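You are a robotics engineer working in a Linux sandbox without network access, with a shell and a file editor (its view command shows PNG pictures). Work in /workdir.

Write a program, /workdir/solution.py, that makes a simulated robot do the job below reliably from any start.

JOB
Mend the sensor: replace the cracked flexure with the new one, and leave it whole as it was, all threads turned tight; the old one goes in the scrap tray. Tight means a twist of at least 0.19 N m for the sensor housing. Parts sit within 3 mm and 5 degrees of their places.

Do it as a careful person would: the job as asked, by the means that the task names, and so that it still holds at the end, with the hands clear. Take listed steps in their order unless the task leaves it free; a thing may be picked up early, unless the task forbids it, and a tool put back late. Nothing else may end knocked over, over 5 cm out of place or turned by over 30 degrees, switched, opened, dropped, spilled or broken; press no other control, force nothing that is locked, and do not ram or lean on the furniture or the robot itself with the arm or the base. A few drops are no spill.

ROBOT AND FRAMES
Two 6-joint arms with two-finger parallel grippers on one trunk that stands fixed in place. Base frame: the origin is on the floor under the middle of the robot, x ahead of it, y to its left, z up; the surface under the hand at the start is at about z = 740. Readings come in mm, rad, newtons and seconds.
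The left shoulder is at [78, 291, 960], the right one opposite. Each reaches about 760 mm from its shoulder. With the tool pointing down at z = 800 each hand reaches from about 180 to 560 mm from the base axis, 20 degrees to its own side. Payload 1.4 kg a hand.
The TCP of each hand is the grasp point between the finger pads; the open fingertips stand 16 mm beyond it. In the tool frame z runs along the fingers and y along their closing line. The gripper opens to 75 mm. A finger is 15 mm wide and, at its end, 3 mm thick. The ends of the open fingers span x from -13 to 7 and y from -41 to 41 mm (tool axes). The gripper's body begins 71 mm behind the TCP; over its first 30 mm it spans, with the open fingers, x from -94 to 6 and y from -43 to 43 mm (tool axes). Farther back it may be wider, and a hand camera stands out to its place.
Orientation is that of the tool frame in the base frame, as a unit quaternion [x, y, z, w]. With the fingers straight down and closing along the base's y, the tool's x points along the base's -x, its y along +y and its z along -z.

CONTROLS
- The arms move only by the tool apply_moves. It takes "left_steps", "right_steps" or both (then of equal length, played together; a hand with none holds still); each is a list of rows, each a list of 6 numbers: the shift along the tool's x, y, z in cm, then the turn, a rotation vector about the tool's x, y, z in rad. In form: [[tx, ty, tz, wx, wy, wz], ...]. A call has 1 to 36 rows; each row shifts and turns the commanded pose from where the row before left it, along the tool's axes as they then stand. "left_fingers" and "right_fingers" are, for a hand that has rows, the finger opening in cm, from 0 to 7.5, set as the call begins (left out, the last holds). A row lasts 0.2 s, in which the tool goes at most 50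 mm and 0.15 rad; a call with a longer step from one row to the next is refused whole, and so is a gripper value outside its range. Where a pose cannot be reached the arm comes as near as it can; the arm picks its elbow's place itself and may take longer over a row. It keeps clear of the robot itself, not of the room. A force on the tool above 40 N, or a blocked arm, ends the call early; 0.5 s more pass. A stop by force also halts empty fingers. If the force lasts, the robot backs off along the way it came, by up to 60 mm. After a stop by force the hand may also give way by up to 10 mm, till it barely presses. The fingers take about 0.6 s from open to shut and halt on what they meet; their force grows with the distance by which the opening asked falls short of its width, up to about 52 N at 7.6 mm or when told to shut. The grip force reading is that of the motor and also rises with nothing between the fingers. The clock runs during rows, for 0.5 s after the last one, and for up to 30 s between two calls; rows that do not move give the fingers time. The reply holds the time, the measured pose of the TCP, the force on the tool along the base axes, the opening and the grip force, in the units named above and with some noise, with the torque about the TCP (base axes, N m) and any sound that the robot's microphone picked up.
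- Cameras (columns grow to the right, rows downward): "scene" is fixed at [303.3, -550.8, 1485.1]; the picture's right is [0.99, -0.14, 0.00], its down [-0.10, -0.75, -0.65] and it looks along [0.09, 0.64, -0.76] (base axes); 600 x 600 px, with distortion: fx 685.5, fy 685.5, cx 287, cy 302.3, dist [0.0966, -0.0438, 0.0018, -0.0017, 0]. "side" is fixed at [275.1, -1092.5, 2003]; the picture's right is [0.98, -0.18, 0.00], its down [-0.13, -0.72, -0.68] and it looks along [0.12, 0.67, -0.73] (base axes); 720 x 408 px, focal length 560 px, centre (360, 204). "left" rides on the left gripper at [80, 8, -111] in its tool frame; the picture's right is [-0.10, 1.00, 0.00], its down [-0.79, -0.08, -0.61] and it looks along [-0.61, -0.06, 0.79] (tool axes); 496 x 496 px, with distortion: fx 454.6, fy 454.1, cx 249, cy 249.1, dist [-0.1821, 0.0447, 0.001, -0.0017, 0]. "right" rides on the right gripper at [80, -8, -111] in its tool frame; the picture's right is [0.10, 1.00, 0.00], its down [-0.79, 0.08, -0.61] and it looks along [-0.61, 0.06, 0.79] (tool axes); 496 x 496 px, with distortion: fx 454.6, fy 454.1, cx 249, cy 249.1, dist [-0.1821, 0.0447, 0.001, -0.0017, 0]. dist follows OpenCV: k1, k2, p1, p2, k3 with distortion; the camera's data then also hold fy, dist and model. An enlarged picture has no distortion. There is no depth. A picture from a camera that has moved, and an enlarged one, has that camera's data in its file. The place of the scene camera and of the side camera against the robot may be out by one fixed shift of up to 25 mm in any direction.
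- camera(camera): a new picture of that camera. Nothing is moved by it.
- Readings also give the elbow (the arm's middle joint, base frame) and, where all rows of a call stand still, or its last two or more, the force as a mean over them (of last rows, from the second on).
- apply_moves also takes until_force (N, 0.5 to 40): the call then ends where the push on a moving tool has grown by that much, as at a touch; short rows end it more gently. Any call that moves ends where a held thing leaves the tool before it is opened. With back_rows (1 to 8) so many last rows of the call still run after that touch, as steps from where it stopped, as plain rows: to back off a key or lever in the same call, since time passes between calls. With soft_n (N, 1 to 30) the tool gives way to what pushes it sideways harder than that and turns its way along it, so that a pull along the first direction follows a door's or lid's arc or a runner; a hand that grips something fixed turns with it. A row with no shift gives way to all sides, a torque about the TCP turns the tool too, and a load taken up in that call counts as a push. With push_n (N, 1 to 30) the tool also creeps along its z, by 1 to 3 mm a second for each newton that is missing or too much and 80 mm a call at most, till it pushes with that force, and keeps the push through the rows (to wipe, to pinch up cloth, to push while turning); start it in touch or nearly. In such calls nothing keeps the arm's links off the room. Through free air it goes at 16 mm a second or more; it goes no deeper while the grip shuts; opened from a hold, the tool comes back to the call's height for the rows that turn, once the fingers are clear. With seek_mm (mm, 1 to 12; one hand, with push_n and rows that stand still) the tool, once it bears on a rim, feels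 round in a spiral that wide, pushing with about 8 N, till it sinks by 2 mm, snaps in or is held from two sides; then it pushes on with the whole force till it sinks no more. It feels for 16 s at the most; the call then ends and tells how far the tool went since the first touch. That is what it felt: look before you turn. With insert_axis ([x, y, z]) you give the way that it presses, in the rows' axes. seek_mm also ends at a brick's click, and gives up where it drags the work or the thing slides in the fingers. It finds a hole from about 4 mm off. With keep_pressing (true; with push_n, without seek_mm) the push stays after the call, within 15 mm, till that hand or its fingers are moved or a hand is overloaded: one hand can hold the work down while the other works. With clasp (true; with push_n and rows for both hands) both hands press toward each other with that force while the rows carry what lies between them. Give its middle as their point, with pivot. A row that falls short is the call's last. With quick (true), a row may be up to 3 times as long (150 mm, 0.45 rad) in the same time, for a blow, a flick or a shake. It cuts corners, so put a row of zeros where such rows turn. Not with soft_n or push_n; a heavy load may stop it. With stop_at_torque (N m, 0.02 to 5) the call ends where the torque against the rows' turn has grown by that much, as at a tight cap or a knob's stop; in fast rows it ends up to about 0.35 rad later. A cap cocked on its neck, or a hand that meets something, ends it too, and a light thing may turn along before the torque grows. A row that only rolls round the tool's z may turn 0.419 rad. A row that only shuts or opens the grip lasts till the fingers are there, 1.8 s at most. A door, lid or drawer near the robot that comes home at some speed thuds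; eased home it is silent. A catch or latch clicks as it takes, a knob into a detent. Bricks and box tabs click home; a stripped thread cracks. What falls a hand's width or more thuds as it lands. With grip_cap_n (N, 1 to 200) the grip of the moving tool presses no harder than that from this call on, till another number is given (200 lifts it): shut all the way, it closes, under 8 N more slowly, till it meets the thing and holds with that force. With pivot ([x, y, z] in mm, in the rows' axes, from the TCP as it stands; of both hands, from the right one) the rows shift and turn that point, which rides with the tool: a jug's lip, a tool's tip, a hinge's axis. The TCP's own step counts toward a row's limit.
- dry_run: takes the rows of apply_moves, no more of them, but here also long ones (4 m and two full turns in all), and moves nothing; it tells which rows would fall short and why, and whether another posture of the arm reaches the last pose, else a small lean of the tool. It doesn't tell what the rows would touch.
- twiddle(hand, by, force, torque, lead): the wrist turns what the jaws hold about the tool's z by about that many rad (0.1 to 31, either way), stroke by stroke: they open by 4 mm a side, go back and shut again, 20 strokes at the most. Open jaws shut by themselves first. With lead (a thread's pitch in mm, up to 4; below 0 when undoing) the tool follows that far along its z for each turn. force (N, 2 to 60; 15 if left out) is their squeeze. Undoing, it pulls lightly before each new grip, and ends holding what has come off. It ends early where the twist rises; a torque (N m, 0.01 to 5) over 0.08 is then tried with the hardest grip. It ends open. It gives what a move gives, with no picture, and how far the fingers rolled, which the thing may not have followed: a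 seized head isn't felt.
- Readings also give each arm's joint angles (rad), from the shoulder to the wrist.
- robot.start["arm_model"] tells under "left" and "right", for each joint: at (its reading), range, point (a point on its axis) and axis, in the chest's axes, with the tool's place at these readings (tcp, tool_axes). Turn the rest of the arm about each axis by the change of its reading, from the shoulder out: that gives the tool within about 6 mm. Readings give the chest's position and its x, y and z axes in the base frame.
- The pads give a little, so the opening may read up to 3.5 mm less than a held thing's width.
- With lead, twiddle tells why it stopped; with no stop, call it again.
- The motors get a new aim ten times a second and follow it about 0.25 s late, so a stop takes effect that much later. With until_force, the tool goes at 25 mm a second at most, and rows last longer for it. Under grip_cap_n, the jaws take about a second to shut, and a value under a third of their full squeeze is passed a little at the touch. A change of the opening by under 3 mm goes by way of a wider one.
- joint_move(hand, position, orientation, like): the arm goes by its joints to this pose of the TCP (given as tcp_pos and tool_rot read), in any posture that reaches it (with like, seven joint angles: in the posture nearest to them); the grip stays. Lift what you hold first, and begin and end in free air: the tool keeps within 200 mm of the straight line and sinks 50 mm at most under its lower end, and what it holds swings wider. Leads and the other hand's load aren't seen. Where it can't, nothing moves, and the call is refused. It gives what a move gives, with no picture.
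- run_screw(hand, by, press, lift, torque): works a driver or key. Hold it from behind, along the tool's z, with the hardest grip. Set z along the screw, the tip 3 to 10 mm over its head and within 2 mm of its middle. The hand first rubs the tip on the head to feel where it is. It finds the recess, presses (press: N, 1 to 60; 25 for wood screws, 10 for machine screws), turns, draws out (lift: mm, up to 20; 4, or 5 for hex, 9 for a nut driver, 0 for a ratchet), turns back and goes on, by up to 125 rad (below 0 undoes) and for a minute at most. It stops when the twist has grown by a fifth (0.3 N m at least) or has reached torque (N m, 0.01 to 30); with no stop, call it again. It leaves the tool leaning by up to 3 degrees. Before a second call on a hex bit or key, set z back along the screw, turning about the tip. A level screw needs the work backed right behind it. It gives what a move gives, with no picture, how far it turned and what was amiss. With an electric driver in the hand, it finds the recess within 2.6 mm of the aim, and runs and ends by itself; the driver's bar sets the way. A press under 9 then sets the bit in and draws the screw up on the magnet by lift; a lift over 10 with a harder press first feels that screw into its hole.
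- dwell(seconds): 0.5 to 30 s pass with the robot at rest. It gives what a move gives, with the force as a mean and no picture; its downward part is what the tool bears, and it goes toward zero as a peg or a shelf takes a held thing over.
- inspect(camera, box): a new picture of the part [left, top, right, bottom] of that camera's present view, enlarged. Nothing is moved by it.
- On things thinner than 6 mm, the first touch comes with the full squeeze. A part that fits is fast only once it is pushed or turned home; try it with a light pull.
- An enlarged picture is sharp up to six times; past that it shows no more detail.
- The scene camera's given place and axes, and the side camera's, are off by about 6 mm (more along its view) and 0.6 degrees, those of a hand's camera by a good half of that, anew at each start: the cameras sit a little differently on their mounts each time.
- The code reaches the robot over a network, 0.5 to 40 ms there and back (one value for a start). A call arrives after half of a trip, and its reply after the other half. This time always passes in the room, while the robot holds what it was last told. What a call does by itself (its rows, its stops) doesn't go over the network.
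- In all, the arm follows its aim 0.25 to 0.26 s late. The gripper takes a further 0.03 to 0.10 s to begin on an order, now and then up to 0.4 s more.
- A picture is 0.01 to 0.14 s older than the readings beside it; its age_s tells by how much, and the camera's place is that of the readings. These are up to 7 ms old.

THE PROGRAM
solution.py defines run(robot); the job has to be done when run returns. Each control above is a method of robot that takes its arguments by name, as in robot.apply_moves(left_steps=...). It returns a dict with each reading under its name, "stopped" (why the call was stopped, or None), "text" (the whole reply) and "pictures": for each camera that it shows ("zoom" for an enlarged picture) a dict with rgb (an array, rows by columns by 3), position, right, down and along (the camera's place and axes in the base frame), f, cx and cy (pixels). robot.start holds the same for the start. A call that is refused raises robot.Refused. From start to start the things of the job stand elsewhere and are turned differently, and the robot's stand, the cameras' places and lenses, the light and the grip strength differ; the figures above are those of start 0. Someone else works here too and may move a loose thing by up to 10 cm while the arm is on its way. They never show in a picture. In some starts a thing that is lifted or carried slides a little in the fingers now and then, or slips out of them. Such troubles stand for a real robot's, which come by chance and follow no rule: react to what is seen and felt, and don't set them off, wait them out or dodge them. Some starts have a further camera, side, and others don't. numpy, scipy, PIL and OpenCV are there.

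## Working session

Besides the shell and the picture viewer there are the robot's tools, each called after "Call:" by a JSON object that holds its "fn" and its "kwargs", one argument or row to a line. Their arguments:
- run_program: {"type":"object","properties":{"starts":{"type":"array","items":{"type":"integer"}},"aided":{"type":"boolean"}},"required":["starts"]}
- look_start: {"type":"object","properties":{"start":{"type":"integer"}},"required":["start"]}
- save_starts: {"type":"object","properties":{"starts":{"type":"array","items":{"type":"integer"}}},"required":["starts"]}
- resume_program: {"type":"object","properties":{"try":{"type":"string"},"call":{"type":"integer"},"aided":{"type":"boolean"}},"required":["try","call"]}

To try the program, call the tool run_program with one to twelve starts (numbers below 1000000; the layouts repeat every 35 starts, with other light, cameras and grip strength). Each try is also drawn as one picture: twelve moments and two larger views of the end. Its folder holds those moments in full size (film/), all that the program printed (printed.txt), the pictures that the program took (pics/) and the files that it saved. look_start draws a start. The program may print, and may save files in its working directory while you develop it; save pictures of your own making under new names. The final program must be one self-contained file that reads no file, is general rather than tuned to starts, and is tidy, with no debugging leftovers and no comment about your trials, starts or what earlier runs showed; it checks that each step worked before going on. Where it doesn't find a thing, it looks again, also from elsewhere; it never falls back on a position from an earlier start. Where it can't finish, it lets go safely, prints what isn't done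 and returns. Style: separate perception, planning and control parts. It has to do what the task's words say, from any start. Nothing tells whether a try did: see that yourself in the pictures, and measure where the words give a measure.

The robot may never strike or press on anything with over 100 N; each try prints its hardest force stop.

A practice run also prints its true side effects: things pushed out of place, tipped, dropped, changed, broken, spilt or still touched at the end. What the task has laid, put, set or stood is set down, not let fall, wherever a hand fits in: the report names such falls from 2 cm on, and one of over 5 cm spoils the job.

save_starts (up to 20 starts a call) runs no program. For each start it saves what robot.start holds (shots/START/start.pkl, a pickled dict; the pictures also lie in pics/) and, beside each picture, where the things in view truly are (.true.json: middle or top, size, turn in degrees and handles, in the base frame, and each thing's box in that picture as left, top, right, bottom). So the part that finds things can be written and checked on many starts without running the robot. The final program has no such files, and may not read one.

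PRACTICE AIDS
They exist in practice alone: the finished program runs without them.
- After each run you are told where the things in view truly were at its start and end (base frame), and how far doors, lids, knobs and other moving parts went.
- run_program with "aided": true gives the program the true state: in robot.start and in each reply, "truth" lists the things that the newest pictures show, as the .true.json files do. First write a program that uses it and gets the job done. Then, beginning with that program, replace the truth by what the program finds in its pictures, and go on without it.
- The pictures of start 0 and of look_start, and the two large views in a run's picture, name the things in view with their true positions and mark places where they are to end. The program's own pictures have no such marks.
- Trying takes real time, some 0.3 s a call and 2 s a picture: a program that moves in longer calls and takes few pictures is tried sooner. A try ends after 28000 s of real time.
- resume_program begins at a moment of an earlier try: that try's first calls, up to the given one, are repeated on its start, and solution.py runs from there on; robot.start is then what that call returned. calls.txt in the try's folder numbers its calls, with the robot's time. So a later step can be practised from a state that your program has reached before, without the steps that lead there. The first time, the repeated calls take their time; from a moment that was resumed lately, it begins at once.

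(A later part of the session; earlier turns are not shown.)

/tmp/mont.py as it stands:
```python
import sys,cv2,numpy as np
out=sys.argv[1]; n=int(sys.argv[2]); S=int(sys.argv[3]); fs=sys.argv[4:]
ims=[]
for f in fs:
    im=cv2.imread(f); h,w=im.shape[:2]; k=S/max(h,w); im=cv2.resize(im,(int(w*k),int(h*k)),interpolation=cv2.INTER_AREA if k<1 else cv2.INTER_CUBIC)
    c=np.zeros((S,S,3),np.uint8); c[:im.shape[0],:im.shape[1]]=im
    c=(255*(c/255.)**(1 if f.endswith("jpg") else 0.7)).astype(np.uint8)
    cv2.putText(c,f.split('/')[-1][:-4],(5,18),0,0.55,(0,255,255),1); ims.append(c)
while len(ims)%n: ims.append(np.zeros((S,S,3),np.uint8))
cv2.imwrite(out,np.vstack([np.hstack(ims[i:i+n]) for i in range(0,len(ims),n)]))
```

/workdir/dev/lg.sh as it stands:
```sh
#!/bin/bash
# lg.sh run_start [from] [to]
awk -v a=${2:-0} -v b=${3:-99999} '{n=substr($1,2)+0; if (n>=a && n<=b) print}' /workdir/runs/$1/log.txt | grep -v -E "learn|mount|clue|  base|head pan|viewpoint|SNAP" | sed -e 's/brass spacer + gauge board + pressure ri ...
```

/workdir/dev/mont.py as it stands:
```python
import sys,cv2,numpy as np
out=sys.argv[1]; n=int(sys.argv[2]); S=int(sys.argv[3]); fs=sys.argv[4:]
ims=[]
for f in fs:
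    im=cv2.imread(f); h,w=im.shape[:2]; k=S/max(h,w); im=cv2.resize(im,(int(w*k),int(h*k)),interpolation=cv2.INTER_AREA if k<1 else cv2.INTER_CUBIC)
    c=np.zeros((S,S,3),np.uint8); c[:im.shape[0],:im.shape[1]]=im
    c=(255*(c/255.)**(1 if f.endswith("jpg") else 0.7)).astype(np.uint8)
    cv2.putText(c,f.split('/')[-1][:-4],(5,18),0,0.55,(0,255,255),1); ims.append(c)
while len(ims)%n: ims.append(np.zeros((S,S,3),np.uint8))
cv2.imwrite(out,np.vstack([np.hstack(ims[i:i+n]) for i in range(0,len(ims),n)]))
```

Call:
{"fn": "run_program", "kwargs": {
  "starts": [137,138,139,140,141,142,143,144,145,146,147,148]
}}

```text
start 137: the program ran to its end; ended at 544 s after 298 calls; force stops 0; side effects: none; picture: runs/044_start137/film.png
truly, at the start (base frame, mm): new flexure middle [302.0, -15.0, 746.0], turned 178.0 degrees; stylus middle [425.0, 40.0, 821.0], turned -90.0 degrees; sensor housing middle [425.0, 40.0, 793.0], turned -90.0 degrees; scrap tray top [440.0, 219.0, 744.0], turned -108.0 degrees; scrap tray middle [440.0, 219.0, 752.0], turned -108.0 degrees; green spares board middle [385.0, -125.0, 758.0], turned -90.0 degrees; pattern projector middle [260.0, -275.0, 771.0], turned -90.0 degrees; diffuser ring middle [342.0, -282.0, 751.0], turned -90.0 degrees; ring light middle [430.0, -282.0, 752.0], turned -90.0 degrees; grey projector board middle [390.0, -320.0, 748.0], turned -90.0 degrees; camera middle [515.0, -282.0, 766.0], turned -90.0 degrees; lens cap middle [435.0, -362.0, 752.0], turned -90.0 degrees
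truly, at the end (base frame, mm): new flexure middle [425.0, 40.0, 778.0], turned -90.0 degrees; stylus middle [425.0, 41.0, 821.0], turned -89.0 degrees; sensor housing middle [425.0, 40.0, 793.0], turned -73.0 degrees; cracked flexure middle [445.0, 219.0, 750.0], turned -28.0 degrees; scrap tray top [441.0, 219.0, 744.0], turned -108.0 degrees; pattern projector middle [260.0, -275.0, 771.0], turned -90.0 degrees; spacer middle [360.0, -365.0, 761.0], turned -90.0 degrees; marker ball middle [250.0, -340.0, 761.0], turned -90.0 degrees; diffuser ring middle [342.0, -282.0, 751.0], turned -90.0 degrees; grey projector board middle [390.0, -320.0, 748.0], turned -90.0 degrees; ring light middle [430.0, -282.0, 752.0], turned -90.0 degrees; lens cap middle [435.0, -362.0, 752.0], turned -90.0 degrees; long lens middle [515.0, -360.0, 774.0], turned -90.0 degrees; scrap tray middle [441.0, 219.0, 752.0], turned -108.0 degrees; camera middle [515.0, -282.0, 766.0], turned -90.0 degrees; green spares board middle [385.0, -124.0, 758.0], turned -90.0 degrees
The sensor is mended and the cracked flexure lies in the scrap tray.

start 138: the program ran to its end; ended at 550 s after 289 calls; force stops 0; side effects: none; picture: runs/044_start138/film.png
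truly, at the start (base frame, mm): new flexure middle [226.0, -25.0, 746.0], turned 19.0 degrees; stylus middle [375.0, 40.0, 821.0], turned -90.0 degrees; sensor housing middle [375.0, 40.0, 793.0], turned -90.0 degrees; scrap tray top [324.0, 220.0, 744.0], turned -73.0 degrees; scrap tray middle [324.0, 220.0, 752.0], turned -73.0 degrees; green spares board middle [335.0, -125.0, 758.0], turned -90.0 degrees; pattern projector middle [210.0, -275.0, 771.0], turned -90.0 degrees; diffuser ring middle [292.0, -282.0, 751.0], turned -90.0 degrees; ring light middle [380.0, -282.0, 752.0], turned -90.0 degrees; marker ball middle [200.0, -340.0, 761.0], turned -90.0 degrees; grey projector board middle [340.0, -320.0, 748.0], turned -90.0 degrees; spacer middle [310.0, -365.0, 761.0], turned -90.0 degrees; camera middle [465.0, -282.0, 766.0], turned -90.0 degrees; knurled nut middle [255.0, -365.0, 754.0], turned -90.0 degrees; lens cap middle [385.0, -362.0, 752.0], turned -90.0 degrees; long lens middle [465.0, -360.0, 774.0], turned -90.0 degrees
truly, at the end (base frame, mm): new flexure middle [375.0, 40.0, 778.0], turned -89.0 degrees; stylus middle [375.0, 40.0, 821.0], turned -74.0 degrees; sensor housing middle [375.0, 40.0, 793.0], turned 19.0 degrees; cracked flexure middle [324.0, 223.0, 750.0], turned 118.0 degrees; scrap tray top [324.0, 220.0, 744.0], turned -73.0 degrees; spacer middle [310.0, -365.0, 761.0], turned -90.0 degrees; diffuser ring middle [292.0, -282.0, 751.0], turned -90.0 degrees; ring light middle [380.0, -282.0, 752.0], turned -90.0 degrees; pattern projector middle [210.0, -275.0, 771.0], turned -90.0 degrees; long lens middle [465.0, -360.0, 774.0], turned -90.0 degrees; lens cap middle [385.0, -362.0, 752.0], turned -90.0 degrees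; knurled nut middle [255.0, -365.0, 754.0], turned -90.0 degrees; grey projector board middle [340.0, -320.0, 748.0], turned -90.0 degrees; marker ball middle [200.0, -340.0, 761.0], turned -90.0 degrees; camera middle [465.0, -282.0, 766.0], turned -90.0 degrees; scrap tray middle [324.0, 220.0, 752.0], turned -73.0 degrees
The sensor is mended and the cracked flexure lies in the scrap tray.

start 139: the program ran to its end; ended at 559 s after 306 calls; force stops 0; side effects: none; picture: runs/044_start139/film.png
truly, at the start (base frame, mm): new flexure middle [453.0, -187.0, 752.0], turned 39.0 degrees; stylus middle [425.0, -10.0, 821.0], turned -90.0 degrees; sensor housing middle [425.0, -10.0, 793.0], turned -90.0 degrees; scrap tray top [445.0, 186.0, 744.0], turned -74.0 degrees; green spares board middle [374.0, -201.0, 758.0], turned -93.0 degrees; pattern projector middle [260.0, -325.0, 771.0], turned -90.0 degrees; scrap tray middle [445.0, 186.0, 752.0], turned -74.0 degrees; diffuser ring middle [342.0, -332.0, 751.0], turned -90.0 degrees; marker ball middle [250.0, -390.0, 761.0], turned -90.0 degrees; ring light middle [430.0, -332.0, 752.0], turned -90.0 degrees; grey projector board middle [390.0, -370.0, 748.0], turned -90.0 degrees; knurled nut middle [305.0, -415.0, 754.0], turned -90.0 degrees; spacer middle [360.0, -415.0, 761.0], turned -90.0 degrees; camera middle [515.0, -332.0, 766.0], turned -90.0 degrees; lens cap middle [435.0, -412.0, 752.0], turned -90.0 degrees
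truly, at the end (base frame, mm): new flexure middle [426.0, -10.0, 778.0], turned 90.0 degrees; stylus middle [426.0, -10.0, 821.0], turned -81.0 degrees; sensor housing middle [425.0, -10.0, 793.0], turned 15.0 degrees; cracked flexure middle [447.0, 188.0, 750.0], turned -54.0 degrees; scrap tray top [445.0, 186.0, 744.0], turned -74.0 degrees; pattern projector middle [260.0, -325.0, 771.0], turned -90.0 degrees; diffuser ring middle [342.0, -332.0, 751.0], turned -90.0 degrees; spacer middle [360.0, -415.0, 761.0], turned -90.0 degrees; marker ball middle [250.0, -390.0, 761.0], turned -90.0 degrees; ring light middle [430.0, -332.0, 752.0], turned -90.0 degrees; knurled nut middle [305.0, -415.0, 754.0], turned -90.0 degrees; grey projector board middle [390.0, -370.0, 748.0], turned -90.0 degrees; green spares board middle [373.0, -201.0, 758.0], turned -93.0 degrees; lens cap middle [435.0, -412.0, 752.0], turned -90.0 degrees; camera middle [515.0, -332.0, 766.0], turned -90.0 degrees; long lens middle [515.0, -410.0, 774.0], turned -90.0 degrees
The sensor is mended and the cracked flexure lies in the scrap tray.

start 140: the program ran to its end; ended at 596 s after 315 calls; force stops 0; side effects: none; picture: runs/044_start140/film.png
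truly, at the start (base frame, mm): new flexure middle [312.0, -195.0, 746.0], turned 34.0 degrees; stylus middle [375.0, 40.0, 821.0], turned -90.0 degrees; sensor housing middle [375.0, 40.0, 793.0], turned -90.0 degrees; scrap tray top [381.0, 227.0, 744.0], turned -113.0 degrees; green spares board middle [335.0, -125.0, 758.0], turned -90.0 degrees; scrap tray middle [381.0, 227.0, 752.0], turned -113.0 degrees; pattern projector middle [210.0, -275.0, 771.0], turned -90.0 degrees; diffuser ring middle [292.0, -282.0, 751.0], turned -90.0 degrees; ring light middle [380.0, -282.0, 752.0], turned -90.0 degrees; marker ball middle [200.0, -340.0, 761.0], turned -90.0 degrees; grey projector board middle [340.0, -320.0, 748.0], turned -90.0 degrees; camera middle [465.0, -282.0, 766.0], turned -90.0 degrees; knurled nut middle [255.0, -365.0, 754.0], turned -90.0 degrees; spacer middle [310.0, -365.0, 761.0], turned -90.0 degrees; lens cap middle [385.0, -362.0, 752.0], turned -90.0 degrees; long lens middle [465.0, -360.0, 774.0], turned -90.0 degrees
truly, at the end (base frame, mm): new flexure middle [375.0, 41.0, 778.0], turned -90.0 degrees; stylus middle [375.0, 40.0, 821.0], turned -81.0 degrees; sensor housing middle [375.0, 40.0, 793.0], turned -31.0 degrees; cracked flexure middle [383.0, 224.0, 750.0], turned -73.0 degrees; scrap tray top [381.0, 227.0, 744.0], turned -113.0 degrees; spacer middle [310.0, -365.0, 761.0], turned -90.0 degrees; pattern projector middle [210.0, -275.0, 771.0], turned -90.0 degrees; diffuser ring middle [292.0, -282.0, 751.0], turned -90.0 degrees; knurled nut middle [255.0, -365.0, 754.0], turned -90.0 degrees; marker ball middle [200.0, -340.0, 761.0], turned -90.0 degrees; ring light middle [380.0, -282.0, 752.0], turned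 -90.0 degrees; grey projector board middle [340.0, -320.0, 748.0], turned -90.0 degrees; lens cap middle [385.0, -362.0, 752.0], turned -90.0 degrees; scrap tray middle [381.0, 227.0, 752.0], turned -113.0 degrees; long lens middle [465.0, -360.0, 774.0], turned -90.0 degrees; camera middle [465.0, -282.0, 766.0], turned -90.0 degrees
Trying again: the fingers met something on the way to the new flexure.
Trying again: the fingers met something on the way to the brass spacer + gauge board + pressure ring.
Trying again: the fingers met something on the way to the brass spacer + gauge board + pressure ring.
The sensor is mended and the cracked flexure lies in the scrap tray.

start 141: the program ran to its end; ended at 578 s after 293 calls; force stops 0; side effects: none; picture: runs/044_start141/film.png
truly, at the start (base frame, mm): new flexure middle [222.0, -186.0, 752.0], turned -80.0 degrees; stylus middle [375.0, -10.0, 821.0], turned -90.0 degrees; sensor housing middle [375.0, -10.0, 793.0], turned -90.0 degrees; scrap tray top [429.0, 149.0, 744.0], turned -119.0 degrees; green spares board middle [289.0, -198.0, 758.0], turned -89.0 degrees; scrap tray middle [429.0, 149.0, 752.0], turned -119.0 degrees; pattern projector middle [210.0, -325.0, 771.0], turned -90.0 degrees; diffuser ring middle [292.0, -332.0, 751.0], turned -90.0 degrees; ring light middle [380.0, -332.0, 752.0], turned -90.0 degrees; marker ball middle [200.0, -390.0, 761.0], turned -90.0 degrees; grey projector board middle [340.0, -370.0, 748.0], turned -90.0 degrees; camera middle [465.0, -332.0, 766.0], turned -90.0 degrees; spacer middle [310.0, -415.0, 761.0], turned -90.0 degrees; knurled nut middle [255.0, -415.0, 754.0], turned -90.0 degrees; lens cap middle [385.0,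 -412.0, 752.0], turned -90.0 degrees; long lens middle [465.0, -410.0, 774.0], turned -90.0 degrees
truly, at the end (base frame, mm): new flexure middle [375.0, -10.0, 778.0], turned 90.0 degrees; gauge board middle [375.0, -10.0, 800.0], turned -90.0 degrees; stylus middle [376.0, -10.0, 821.0], turned -90.0 degrees; sensor housing middle [375.0, -10.0, 793.0], turned -64.0 degrees; cracked flexure middle [432.0, 147.0, 750.0], turned -79.0 degrees; scrap tray top [429.0, 149.0, 744.0], turned -119.0 degrees; ring light middle [380.0, -332.0, 752.0], turned -90.0 degrees; diffuser ring middle [292.0, -332.0, 751.0], turned -90.0 degrees; spacer middle [310.0, -415.0, 761.0], turned -90.0 degrees; camera middle [465.0, -332.0, 766.0], turned -90.0 degrees; pattern projector middle [210.0, -325.0, 771.0], turned -90.0 degrees; long lens middle [465.0, -410.0, 774.0], turned -90.0 degrees; grey projector board middle [340.0, -370.0, 748.0], turned -90.0 degrees; lens cap middle [385.0, -412.0, 752.0], turned -90.0 degrees; knurled nut middle [255.0, -415.0, 754.0], turned -90.0 degrees; green spares board middle [289.0, -198.0, 758.0], turned -89.0 degrees
The sensor is mended and the cracked flexure lies in the scrap tray.

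start 142: the program ran to its end; ended at 568 s after 310 calls; force stops 0; side effects: none; picture: runs/044_start142/film.png
truly, at the start (base frame, mm): new flexure middle [340.0, -44.0, 746.0], turned -123.0 degrees; stylus middle [475.0, -10.0, 821.0], turned -90.0 degrees; sensor housing middle [475.0, -10.0, 793.0], turned -90.0 degrees; scrap tray top [538.0, 127.0, 744.0], turned -119.0 degrees; green spares board middle [435.0, -175.0, 758.0], turned -90.0 degrees; pattern projector middle [310.0, -325.0, 771.0], turned -90.0 degrees; scrap tray middle [538.0, 127.0, 752.0], turned -119.0 degrees; diffuser ring middle [392.0, -332.0, 751.0], turned -90.0 degrees; marker ball middle [300.0, -390.0, 761.0], turned -90.0 degrees; ring light middle [480.0, -332.0, 752.0], turned -90.0 degrees; knurled nut middle [355.0, -415.0, 754.0], turned -90.0 degrees; grey projector board middle [440.0, -370.0, 748.0], turned -90.0 degrees; spacer middle [410.0, -415.0, 761.0], turned -90.0 degrees
truly, at the end (base frame, mm): new flexure middle [475.0, -10.0, 778.0], turned -90.0 degrees; gauge board middle [475.0, -10.0, 800.0], turned -91.0 degrees; pressure ring middle [475.0, -10.0, 811.0], turned -91.0 degrees; stylus middle [476.0, -10.0, 821.0], turned -81.0 degrees; sensor housing middle [475.0, -10.0, 793.0], turned -158.0 degrees; cracked flexure middle [539.0, 127.0, 750.0], turned -99.0 degrees; scrap tray top [538.0, 127.0, 744.0], turned -119.0 degrees; pattern projector middle [310.0, -325.0, 771.0], turned -90.0 degrees; marker ball middle [300.0, -390.0, 761.0], turned -90.0 degrees; diffuser ring middle [392.0, -332.0, 751.0], turned -90.0 degrees; knurled nut middle [355.0, -415.0, 754.0], turned -90.0 degrees; spacer middle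 [410.0, -415.0, 761.0], turned -90.0 degrees; grey projector board middle [440.0, -370.0, 748.0], turned -90.0 degrees; ring light middle [480.0, -332.0, 752.0], turned -90.0 degrees; green spares board middle [435.0, -175.0, 758.0], turned -90.0 degrees; lens cap middle [485.0, -412.0, 752.0], turned -90.0 degrees
The sensor is mended and the cracked flexure lies in the scrap tray.

start 143: the program ran to its end; ended at 594 s after 325 calls; force stops 0; side effects: none; picture: runs/044_start143/film.png
truly, at the start (base frame, mm): new flexure middle [254.0, 36.0, 746.0], turned 126.0 degrees; stylus middle [375.0, 40.0, 821.0], turned -90.0 degrees; sensor housing middle [375.0, 40.0, 793.0], turned -90.0 degrees; scrap tray top [434.0, 246.0, 744.0], turned -82.0 degrees; ring light middle [380.0, -282.0, 752.0], turned -90.0 degrees; camera middle [465.0, -282.0, 766.0], turned -90.0 degrees; long lens middle [465.0, -360.0, 774.0], turned -90.0 degrees; lens cap middle [385.0, -362.0, 752.0], turned -90.0 degrees; grey projector board middle [340.0, -320.0, 748.0], turned -90.0 degrees; spacer middle [310.0, -365.0, 761.0], turned -90.0 degrees; diffuser ring middle [292.0, -282.0, 751.0], turned -90.0 degrees; knurled nut middle [255.0, -365.0, 754.0], turned -90.0 degrees; pattern projector middle [210.0, -275.0, 771.0], turned -90.0 degrees; green spares board middle [335.0, -125.0, 758.0], turned -90.0 degrees; face plate middle [470.0, -570.0, 760.0], turned -90.0 degrees; face plate rest middle [470.0, -570.0, 748.0], turned -90.0 degrees
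truly, at the end (base frame, mm): new flexure middle [375.0, 41.0, 778.0], turned 90.0 degrees; stylus middle [375.0, 39.0, 822.0], turned -91.0 degrees; sensor housing middle [375.0, 40.0, 793.0], turned 69.0 degrees; cracked flexure middle [436.0, 246.0, 750.0], turned -122.0 degrees; scrap tray top [434.0, 246.0, 744.0], turned -82.0 degrees; spacer middle [310.0, -365.0, 761.0], turned -90.0 degrees; ring light middle [380.0, -282.0, 752.0], turned -90.0 degrees; long lens middle [465.0, -360.0, 774.0], turned -90.0 degrees; diffuser ring middle [292.0, -282.0, 751.0], turned -90.0 degrees; lens cap middle [385.0, -362.0, 752.0], turned -90.0 degrees; grey projector board middle [340.0, -320.0, 748.0], turned -90.0 degrees; knurled nut middle [255.0, -365.0, 754.0], turned -90.0 degrees; pattern projector middle [210.0, -275.0, 771.0], turned -90.0 degrees; camera middle [465.0, -282.0, 766.0], turned -90.0 degrees; marker ball middle [200.0, -340.0, 761.0], turned -90.0 degrees; scrap tray middle [434.0, 246.0, 752.0], turned -82.0 degrees
Trying again: the left hand was stopped: stopped in row 11 (left hand): the held thing left the tool; the commanded pose is now the measured one.
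The sensor is mended and the cracked flexure lies in the scrap tray.

start 144: the program ran to its end; ended at 527 s after 277 calls; force stops 0; side effects: none; picture: runs/044_start144/film.png
truly, at the start (base frame, mm): new flexure middle [284.0, 106.0, 746.0], turned -111.0 degrees; stylus middle [425.0, 140.0, 821.0], turned -90.0 degrees; sensor housing middle [425.0, 140.0, 793.0], turned -90.0 degrees; scrap tray top [418.0, 351.0, 744.0], turned -96.0 degrees; spacer middle [360.0, -265.0, 761.0], turned -90.0 degrees; lens cap middle [435.0, -262.0, 752.0], turned -90.0 degrees; grey projector board middle [390.0, -220.0, 748.0], turned -90.0 degrees; long lens middle [515.0, -260.0, 774.0], turned -90.0 degrees; knurled nut middle [305.0, -265.0, 754.0], turned -90.0 degrees; ring light middle [430.0, -182.0, 752.0], turned -90.0 degrees; diffuser ring middle [342.0, -182.0, 751.0], turned -90.0 degrees; marker ball middle [250.0, -240.0, 761.0], turned -90.0 degrees; camera middle [515.0, -182.0, 766.0], turned -90.0 degrees; camera head base middle [375.0, -470.0, 772.0], turned -90.0 degrees; pattern projector middle [260.0, -175.0, 771.0], turned -90.0 degrees; face plate middle [520.0, -470.0, 760.0], turned -90.0 degrees
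truly, at the end (base frame, mm): new flexure middle [425.0, 140.0, 778.0], turned -90.0 degrees; stylus middle [425.0, 140.0, 821.0], turned -60.0 degrees; sensor housing middle [425.0, 140.0, 793.0], turned -11.0 degrees; cracked flexure middle [423.0, 351.0, 750.0], turned -77.0 degrees; scrap tray top [418.0, 351.0, 744.0], turned -96.0 degrees; spacer middle [360.0, -265.0, 761.0], turned -90.0 degrees; knurled nut middle [305.0, -265.0, 754.0], turned -90.0 degrees; marker ball middle [250.0, -240.0, 761.0], turned -90.0 degrees; pattern projector middle [260.0, -175.0, 771.0], turned -90.0 degrees; lens cap middle [435.0, -262.0, 752.0], turned -90.0 degrees; diffuser ring middle [342.0, -182.0, 751.0], turned -90.0 degrees; grey projector board middle [390.0, -220.0, 748.0], turned -90.0 degrees; scrap tray middle [418.0, 351.0, 752.0], turned -96.0 degrees; long lens middle [515.0, -260.0, 774.0], turned -90.0 degrees; ring light middle [430.0, -182.0, 752.0], turned -90.0 degrees; camera head base middle [375.0, -470.0, 772.0], turned -90.0 degrees
The sensor is mended and the cracked flexure lies in the scrap tray.

start 145: the program ran to its end; ended at 763 s after 413 calls; force stops 0; side effects: none; picture: runs/044_start145/film.png
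truly, at the start (base frame, mm): new flexure middle [322.0, 188.0, 746.0], turned 129.0 degrees; stylus middle [375.0, 40.0, 821.0], turned -90.0 degrees; sensor housing middle [375.0, 40.0, 793.0], turned -90.0 degrees; scrap tray top [441.0, 195.0, 744.0], turned -82.0 degrees; ring light middle [380.0, -282.0, 752.0], turned -90.0 degrees; camera middle [465.0, -282.0, 766.0], turned -90.0 degrees; long lens middle [465.0, -360.0, 774.0], turned -90.0 degrees; lens cap middle [385.0, -362.0, 752.0], turned -90.0 degrees; grey projector board middle [340.0, -320.0, 748.0], turned -90.0 degrees; spacer middle [310.0, -365.0, 761.0], turned -90.0 degrees; diffuser ring middle [292.0, -282.0, 751.0], turned -90.0 degrees; knurled nut middle [255.0, -365.0, 754.0], turned -90.0 degrees; pattern projector middle [210.0, -275.0, 771.0], turned -90.0 degrees; green spares board middle [335.0, -125.0, 758.0], turned -90.0 degrees; face plate middle [470.0, -570.0, 760.0], turned -90.0 degrees; scrap tray middle [441.0, 195.0, 752.0], turned -82.0 degrees
truly, at the end (base frame, mm): new flexure middle [375.0, 40.0, 778.0], turned 90.0 degrees; stylus middle [375.0, 39.0, 821.0], turned -110.0 degrees; sensor housing middle [375.0, 40.0, 793.0], turned 39.0 degrees; scrap tray top [441.0, 195.0, 744.0], turned -82.0 degrees; spacer middle [310.0, -365.0, 761.0], turned -90.0 degrees; diffuser ring middle [292.0, -282.0, 751.0], turned -90.0 degrees; ring light middle [380.0, -282.0, 752.0], turned -90.0 degrees; long lens middle [465.0, -360.0, 774.0], turned -90.0 degrees; lens cap middle [385.0, -362.0, 752.0], turned -90.0 degrees; pattern projector middle [210.0, -275.0, 771.0], turned -90.0 degrees; grey projector board middle [340.0, -320.0, 748.0], turned -90.0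 degrees; knurled nut middle [255.0, -365.0, 754.0], turned -90.0 degrees; camera middle [465.0, -282.0, 766.0], turned -90.0 degrees; scrap tray middle [441.0, 195.0, 752.0], turned -82.0 degrees; green spares board middle [335.0, -125.0, 758.0], turned -90.0 degrees
Trying again: the brass spacer + gauge board + pressure ring is not where it was.
Trying again: the gauge board is not where it was.
Trying again: the gauge board lies otherwise than was thought.
Trying again: the gauge board lies otherwise than was thought.
Trying again: the pressure ring is not where it was.
The sensor is mended and the cracked flexure lies in the scrap tray.

start 146: the program ran to its end; ended at 535 s after 276 calls; force stops 0; side effects: none; picture: runs/044_start146/film.png
truly, at the start (base frame, mm): new flexure middle [283.0, -84.0, 746.0], turned 104.0 degrees; stylus middle [425.0, -10.0, 821.0], turned -90.0 degrees; sensor housing middle [425.0, -10.0, 793.0], turned -90.0 degrees; scrap tray top [486.0, 167.0, 744.0], turned -114.0 degrees; green spares board middle [385.0, -175.0, 758.0], turned -90.0 degrees; pattern projector middle [260.0, -325.0, 771.0], turned -90.0 degrees; diffuser ring middle [342.0, -332.0, 751.0], turned -90.0 degrees; ring light middle [430.0, -332.0, 752.0], turned -90.0 degrees; scrap tray middle [486.0, 167.0, 752.0], turned -114.0 degrees; marker ball middle [250.0, -390.0, 761.0], turned -90.0 degrees; grey projector board middle [390.0, -370.0, 748.0], turned -90.0 degrees; knurled nut middle [305.0, -415.0, 754.0], turned -90.0 degrees; spacer middle [360.0, -415.0, 761.0], turned -90.0 degrees; camera middle [515.0, -332.0, 766.0], turned -90.0 degrees; lens cap middle [435.0, -412.0, 752.0], turned -90.0 degrees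; long lens middle [515.0, -410.0, 774.0], turned -90.0 degrees
truly, at the end (base frame, mm): new flexure middle [425.0, -10.0, 778.0], turned 90.0 degrees; gauge board middle [425.0, -10.0, 800.0], turned -90.0 degrees; stylus middle [426.0, -10.0, 821.0], turned -69.0 degrees; sensor housing middle [425.0, -10.0, 793.0], turned -62.0 degrees; cracked flexure middle [488.0, 166.0, 750.0], turned -74.0 degrees; scrap tray top [486.0, 167.0, 744.0], turned -114.0 degrees; pattern projector middle [260.0, -325.0, 771.0], turned -90.0 degrees; diffuser ring middle [342.0, -332.0, 751.0], turned -90.0 degrees; marker ball middle [250.0, -390.0, 761.0], turned -90.0 degrees; spacer middle [360.0, -415.0, 761.0], turned -90.0 degrees; ring light middle [430.0, -332.0, 752.0], turned -90.0 degrees; knurled nut middle [305.0, -415.0, 754.0], turned -90.0 degrees; grey projector board middle [390.0, -370.0, 748.0], turned -90.0 degrees; green spares board middle [385.0, -175.0, 758.0], turned -90.0 degrees; lens cap middle [435.0, -412.0, 752.0], turned -90.0 degrees; camera middle [515.0, -332.0, 766.0], turned -90.0 degrees
The sensor is mended and the cracked flexure lies in the scrap tray.

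start 147: the program ran to its end; ended at 821 s after 487 calls; force stops 0; side effects: none; picture: runs/044_start147/film.png
truly, at the start (base frame, mm): new flexure middle [284.0, 65.0, 746.0], turned -90.0 degrees; stylus middle [375.0, 90.0, 821.0], turned -90.0 degrees; sensor housing middle [375.0, 90.0, 793.0], turned -90.0 degrees; scrap tray top [467.0, 288.0, 744.0], turned -109.0 degrees; long lens middle [465.0, -310.0, 774.0], turned -90.0 degrees; lens cap middle [385.0, -312.0, 752.0], turned -90.0 degrees; ring light middle [380.0, -232.0, 752.0], turned -90.0 degrees; spacer middle [310.0, -315.0, 761.0], turned -90.0 degrees; camera middle [465.0, -232.0, 766.0], turned -90.0 degrees; grey projector board middle [340.0, -270.0, 748.0], turned -90.0 degrees; diffuser ring middle [292.0, -232.0, 751.0], turned -90.0 degrees; knurled nut middle [255.0, -315.0, 754.0], turned -90.0 degrees; marker ball middle [200.0, -290.0, 761.0], turned -90.0 degrees; pattern projector middle [210.0, -225.0, 771.0], turned -90.0 degrees; face plate middle [470.0, -520.0, 760.0], turned -90.0 degrees; camera head base middle [325.0, -520.0, 772.0], turned -90.0 degrees
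truly, at the end (base frame, mm): new flexure middle [375.0, 90.0, 778.0], turned -90.0 degrees; stylus middle [375.0, 89.0, 821.0], turned -60.0 degrees; sensor housing middle [375.0, 90.0, 793.0], turned 85.0 degrees; scrap tray top [467.0, 288.0, 744.0], turned -109.0 degrees; spacer middle [310.0, -315.0, 761.0], turned -90.0 degrees; long lens middle [465.0, -310.0, 774.0], turned -90.0 degrees; lens cap middle [385.0, -312.0, 752.0], turned -90.0 degrees; knurled nut middle [255.0, -315.0, 754.0], turned -90.0 degrees; diffuser ring middle [292.0, -232.0, 751.0], turned -90.0 degrees; ring light middle [380.0, -232.0, 752.0], turned -90.0 degrees; grey projector board middle [340.0, -270.0, 748.0], turned -90.0 degrees; marker ball middle [200.0, -290.0, 761.0], turned -90.0 degrees; pattern projector middle [210.0, -225.0, 771.0], turned -90.0 degrees; camera middle [465.0, -232.0, 766.0], turned -90.0 degrees; scrap tray middle [467.0, 288.0, 752.0], turned -109.0 degrees; camera head base middle [325.0, -520.0, 772.0], turned -90.0 degrees
Trying again: the brass spacer + gauge board + pressure ring does not go down into its place.
Trying again: the brass spacer + gauge board + pressure ring does not go down into its place.
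The sensor is mended and the cracked flexure lies in the scrap tray.

start 148: the program ran to its end; ended at 825 s after 466 calls; force stops 0; side effects: none; picture: runs/044_start148/film.png
truly, at the start (base frame, mm): new flexure middle [363.0, -24.0, 746.0], turned -13.0 degrees; stylus middle [475.0, -10.0, 821.0], turned -90.0 degrees; sensor housing middle [475.0, -10.0, 793.0], turned -90.0 degrees; scrap tray top [527.0, 148.0, 744.0], turned -91.0 degrees; green spares board middle [435.0, -175.0, 758.0], turned -90.0 degrees; pattern projector middle [310.0, -325.0, 771.0], turned -90.0 degrees; diffuser ring middle [392.0, -332.0, 751.0], turned -90.0 degrees; ring light middle [480.0, -332.0, 752.0], turned -90.0 degrees; scrap tray middle [527.0, 148.0, 752.0], turned -91.0 degrees; grey projector board middle [440.0, -370.0, 748.0], turned -90.0 degrees; knurled nut middle [355.0, -415.0, 754.0], turned -90.0 degrees; spacer middle [410.0, -415.0, 761.0], turned -90.0 degrees; camera middle [565.0, -332.0, 766.0], turned -90.0 degrees; lens cap middle [485.0, -412.0, 752.0], turned -90.0 degrees
truly, at the end (base frame, mm): new flexure middle [475.0, -9.0, 778.0], turned 90.0 degrees; gauge board middle [475.0, -10.0, 800.0], turned -90.0 degrees; pressure ring middle [475.0, -10.0, 811.0], turned -90.0 degrees; stylus middle [475.0, -9.0, 821.0], turned -60.0 degrees; sensor housing middle [475.0, -10.0, 793.0], turned 75.0 degrees; cracked flexure middle [529.0, 146.0, 750.0], turned -51.0 degrees; scrap tray top [527.0, 148.0, 744.0], turned -91.0 degrees; pattern projector middle [310.0, -325.0, 771.0], turned -90.0 degrees; diffuser ring middle [392.0, -332.0, 751.0], turned -90.0 degrees; knurled nut middle [355.0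, -415.0, 754.0], turned -90.0 degrees; spacer middle [410.0, -415.0, 761.0], turned -90.0 degrees; grey projector board middle [440.0, -370.0, 748.0], turned -90.0 degrees; ring light middle [480.0, -332.0, 752.0], turned -90.0 degrees; green spares board middle [435.0, -175.0, 758.0], turned -90.0 degrees; lens cap middle [485.0, -412.0, 752.0], turned -90.0 degrees
Trying again: the brass spacer + gauge board + pressure ring is not seen in the fingers.
Trying again: the fingers met something on the way to the pressure ring.
The sensor is mended and the cracked flexure lies in the scrap tray.
```

```bash
cd /workdir; for s in 140 145 147 148; do echo "--- $s"; W=150 dev/lg.sh 044_start$s | grep -B4 -A1 "TROUBLE" | grep -v STEP; done | cut -c1-150 | head -110
```

```text
--- 140
[139] observe OLD 0.91 229 [-0.21 -1.46 -0.52 0.59 -0.93 0.25] 
[139] grasp NEW 2.57 left 20.05
[142] observe NEW 0.94 239 [ 0.18 1.5 -2. 0.09 0.66 -0.45] 
[145] !!! TROUBLE the fingers met something on the way to the NEW 
--
[182] observe STACK 0.81 218 [ 2.05 0.66 2.42 -0.23 -0.35 -1.59] 
[184] observe STACK 0.79 209 [-1.82 2.08 0.07 0.27 -0.36 1.14] 
[186] observe STACK 0.82 231 [ 0.02 -0.8 0.21 -0.16 0.2 -1.06] 
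[186] at grasp [ 1.31 2.48 6.64 0.58 -0.32 0.98]
[187] !!! TROUBLE the fingers met something on the way to the STACK 
[187] grasp STACK 2.46 right 40.11
[190] observe STACK 0.86 234 [ 1.27 -1.75 -0.89 -0.02 -0.02 0.85] 
[192] observe STACK 0.74 214 [ 1.59 -1.01 0.56 -0.08 -0.2 -0.28] 
[195] !!! TROUBLE the fingers met something on the way to the STACK 
--- 145
[157] seated NEW [ 0.67 -0.69 -0.04 -0.84 -0.35 -0.44]
[157] grasp STACK 1.46 left -0.00
[160] observe STACK 0.58 228 [ 0.1 0.08 -0.16 -0.58 -0.26 1.19] 
[160] !!! TROUBLE the STACK is not where it was 
--
[196] grasp G 100.00 None None
[196] grasp G 6.81 left -11.46
[199] observe G 1.00 36 [-0.56 -0.26 2.1 0.52 0.26 0.08] 
[199] !!! TROUBLE the G is not where it was 
--
[205] grasp G 100.00 None None
[205] grasp G 7.64 left 11.46
[208] observe G 0.84 41 [ -2.89 0.8 3.07 -4.93 -3.96 -38.09] 
[208] !!! TROUBLE the G lies otherwise than was thought 
[208] grasp G 100.00 None None
[208] grasp G 8.63 left -11.46
[211] observe G 1.00 40 [ -0.25 1.34 1.8 4.87 4.09 -44.94] 
[211] !!! TROUBLE the G lies otherwise than was thought 
--
[291] grasp C 0.15 left 11.46
[294] observe C 0.82 157 [-0.46 -0.34 -0.03 0.33 -0.09 -0.43] 
[296] observe C 0.03 6 [-2.19 -1.53 -0.05 0.31 0.44 2.4 ] 
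[296] !!! TROUBLE the C is not where it was 
--- 147
[215] hold STACK 0.82 150 [-0.13 0.01 -0.03 -0.36 -0.93 -0.04]
[221] lowered 11.53 [ 1.75 0.12 11.53 -0.11 -0.7 0.15]
[224] hold STACK 0.82 151 [ 0.06 0.19 -0.02 0.02 0.07 1.43]
[228] lowered 11.86 [ 1.54 3.19 11.86 1.29 -0.4 0.02]
[229] !!! TROUBLE the STACK does not go down into its place 
[232] hold STACK 0.85 157 [-0.31 0.03 -0.08 -0.17 -0.68 0.22]
--
[265] hold STACK 0.87 160 [ 0. 0.14 0.06 -0.2 -0.13 -0.46]
[269] lowered 11.48 [ 1.81 0.07 11.48 0.17 -0.09 -0.07]
[272] hold STACK 0.81 147 [ 0.18 -0.05 -0.52 -0.06 -0.21 0.04]
[277] lowered 28.05 [ 0.51 0.67 28.05 -0.18 -0.09 0.19]
[278] !!! TROUBLE the STACK does not go down into its place 
[281] hold STACK 0.80 148 [ 0.13 0.12 -0.12 -0.08 -0.13 0.12]
--- 148
[131] site STACK 100.00 None
[131] site STACK 2.16 ('table', ([287.44, 40.4 , 740. ]), (0.17453292519943295))
[134] hold STACK 0.50 103 [ 0.52 -1.14 1.5 2.86 -0.97 1.22]
[134] !!! TROUBLE the STACK is not seen in the fingers 
[137] hold STACK 0.50 104 [ 0.52 -1.22 1.52 3.17 -0.94 1.29]
--
[294] observe C 0.82 158 [ 1.97 0.6 0.04 -0.35 -0.15 0.94] 
[296] observe C 0.84 163 [-0.32 -1.17 -0.76 -0.11 -0.08 -0.49] 
[298] observe C 0.86 166 [-0.08 0.32 0.23 -0.06 0.25 1.12] 
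[298] at grasp [ 1.16 -0.42 6.73 0.05 -0.26 -0.93]
[299] !!! TROUBLE the fingers met something on the way to the C 
```

```bash
cd /workdir; ls runs/044_start145/film | tail -4; python dev/mont.py /tmp/m.png 2 600 $(ls runs/044_start145/film/* | tail -2) $(ls runs/044_start147/film/* | tail -2); grep -h -E "tighten|housing seat" runs/044_start*/log.txt | cut -c1-120
```

```text
08_441s.png
09_613s.png
10_682s.png
11_763s.png
[268 502s 745] tighten [(0.38), (0.51), (0.49)] 
[271 505s 749] housing seat True 0.20 0.46 -0.15
[260 508s 752] tighten [(0.34), (0.48), (0.43)] 
[263 511s 756] housing seat True 0.90 0.25 -0.22
[277 519s 807] tighten [(0.45), (0.56), (0.7)] 
[280 522s 811] housing seat True 0.95 0.37 -0.12
[286 554s 835] tighten [(0.36), (0.84), (0.66)] 
[289 558s 840] housing seat True -0.38 0.18 -0.11
[266 537s 796] tighten [(0.4), (0.68), (0.64)] 
[269 540s 800] housing seat True 0.22 0.30 -0.14
[280 523s 826] tighten [(0.42), (0.73), (0.65)] 
[283 526s 830] housing seat True -0.56 0.32 -0.03
[271 516s 757] tighten [(0.41), (0.53), (0.7)] 
[274 519s 761] housing seat True 0.13 0.17 -0.07
[250 487s 741] tighten [(0.41), (0.51), (0.74)] 
[253 490s 745] housing seat True -0.79 0.27 -0.15
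[388 726s 1129] tighten [(0.34), (0.63), (0.85)] 
[391 729s 1133] housing seat True 0.60 0.17 -0.22
[247 489s 717] tighten [(0.42), (0.58), (0.54)] 
[250 492s 721] housing seat True 0.87 0.53 -0.18
[458 780s 1180] tighten [(0.39), (0.68), (0.93)] 
[461 783s 1184] housing seat True -0.84 0.20 -0.10
[436 781s 1138] tighten [(0.37), (0.65), (0.69)] 
[439 784s 1142] housing seat True -0.20 0.18 -0.08
```

View /tmp/m.png

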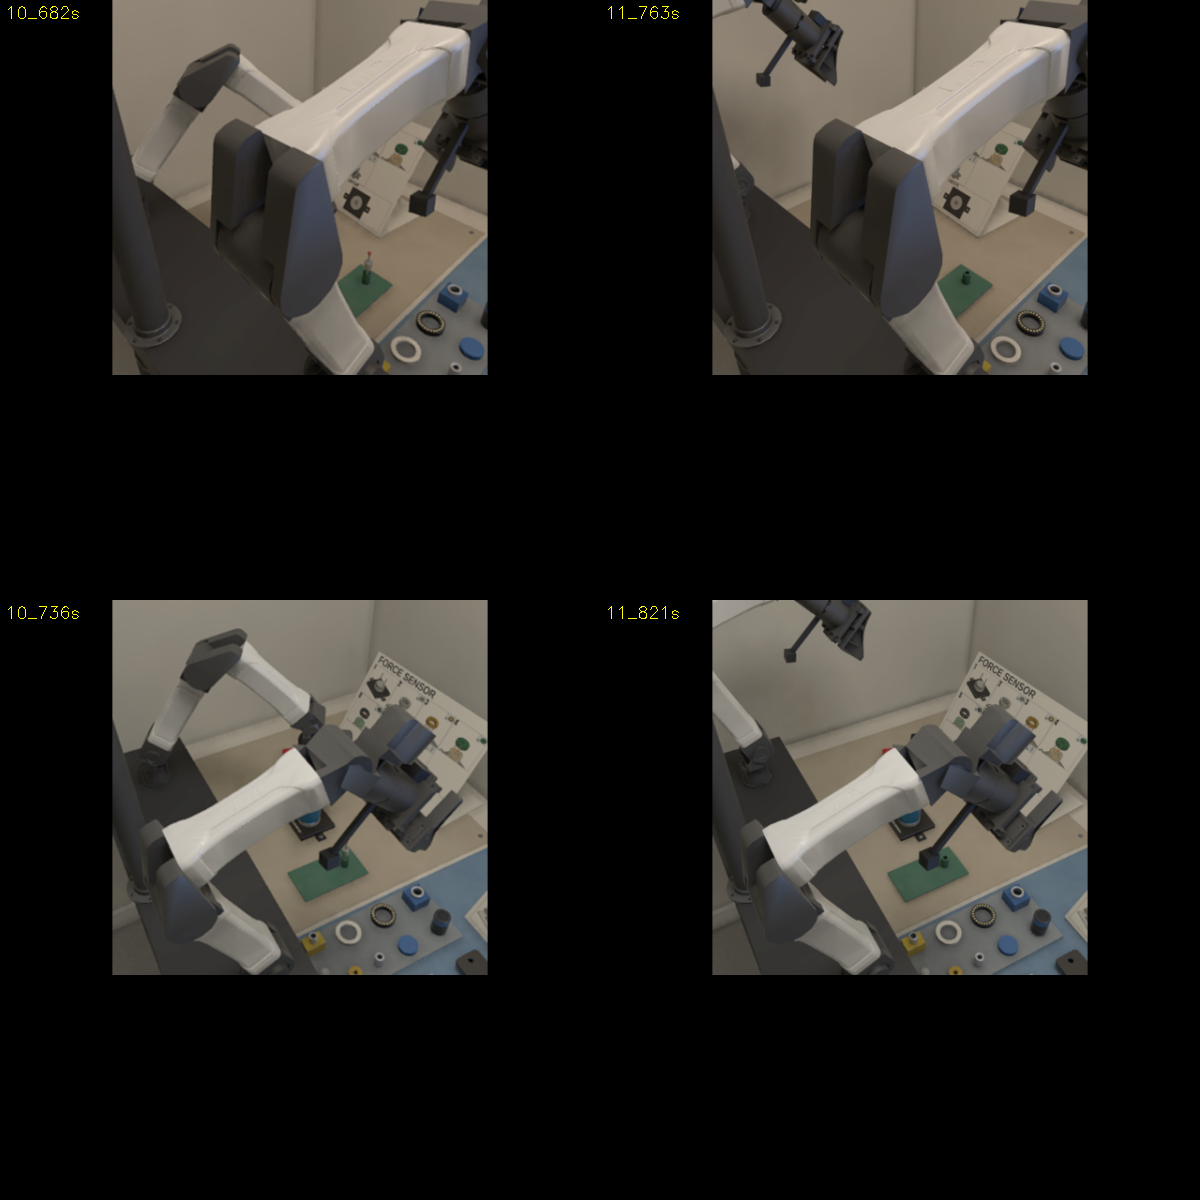

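```bash
cd /workdir; ls; wc -l src/*.py; cat b.sh; ls runs | tail -20
```

```text
__pycache__
b.sh
dev
old
pics
runs
shots
solution.py
src
src_022
src_023
src_026
src_035
src_037
src_039
src_044
start0
   332 src/a_geometry.py
   133 src/b_parts.py
   603 src/c_vision.py
   226 src/d_control.py
   398 src/e_planning.py
   307 src/f_scout.py
   489 src/g_job.py
    82 src/z_debug.py
  2570 total
#!/bin/bash
# ./b.sh [state.pkl]  : development build;  ./b.sh final : tidy build
cd /workdir
if [ "$1" = final ]; then cat src/[a-y]_*.py | grep -v '#D$' | sed 's/  #F$//' > solution.py
else cat src/[a-z]_*.py | grep -v '#F$' > solution.py; [ -n "$1" ] && echo "RESUME = '/workdir/$1'" >> solution.py; [ -n "$INJ" ] && echo "INJECT = $INJ" >> solution.py; fi
python -m py_compile solution.py && wc -l solution.py; python -m pyflakes solution.py 2>/dev/null | head
039_start133
039_start134
039_start135
039_start136
040_start0
041_start0
042_start126
043_start126
044_start137
044_start138
044_start139
044_start140
044_start141
044_start142
044_start143
044_start144
044_start145
044_start146
044_start147
044_start148
```

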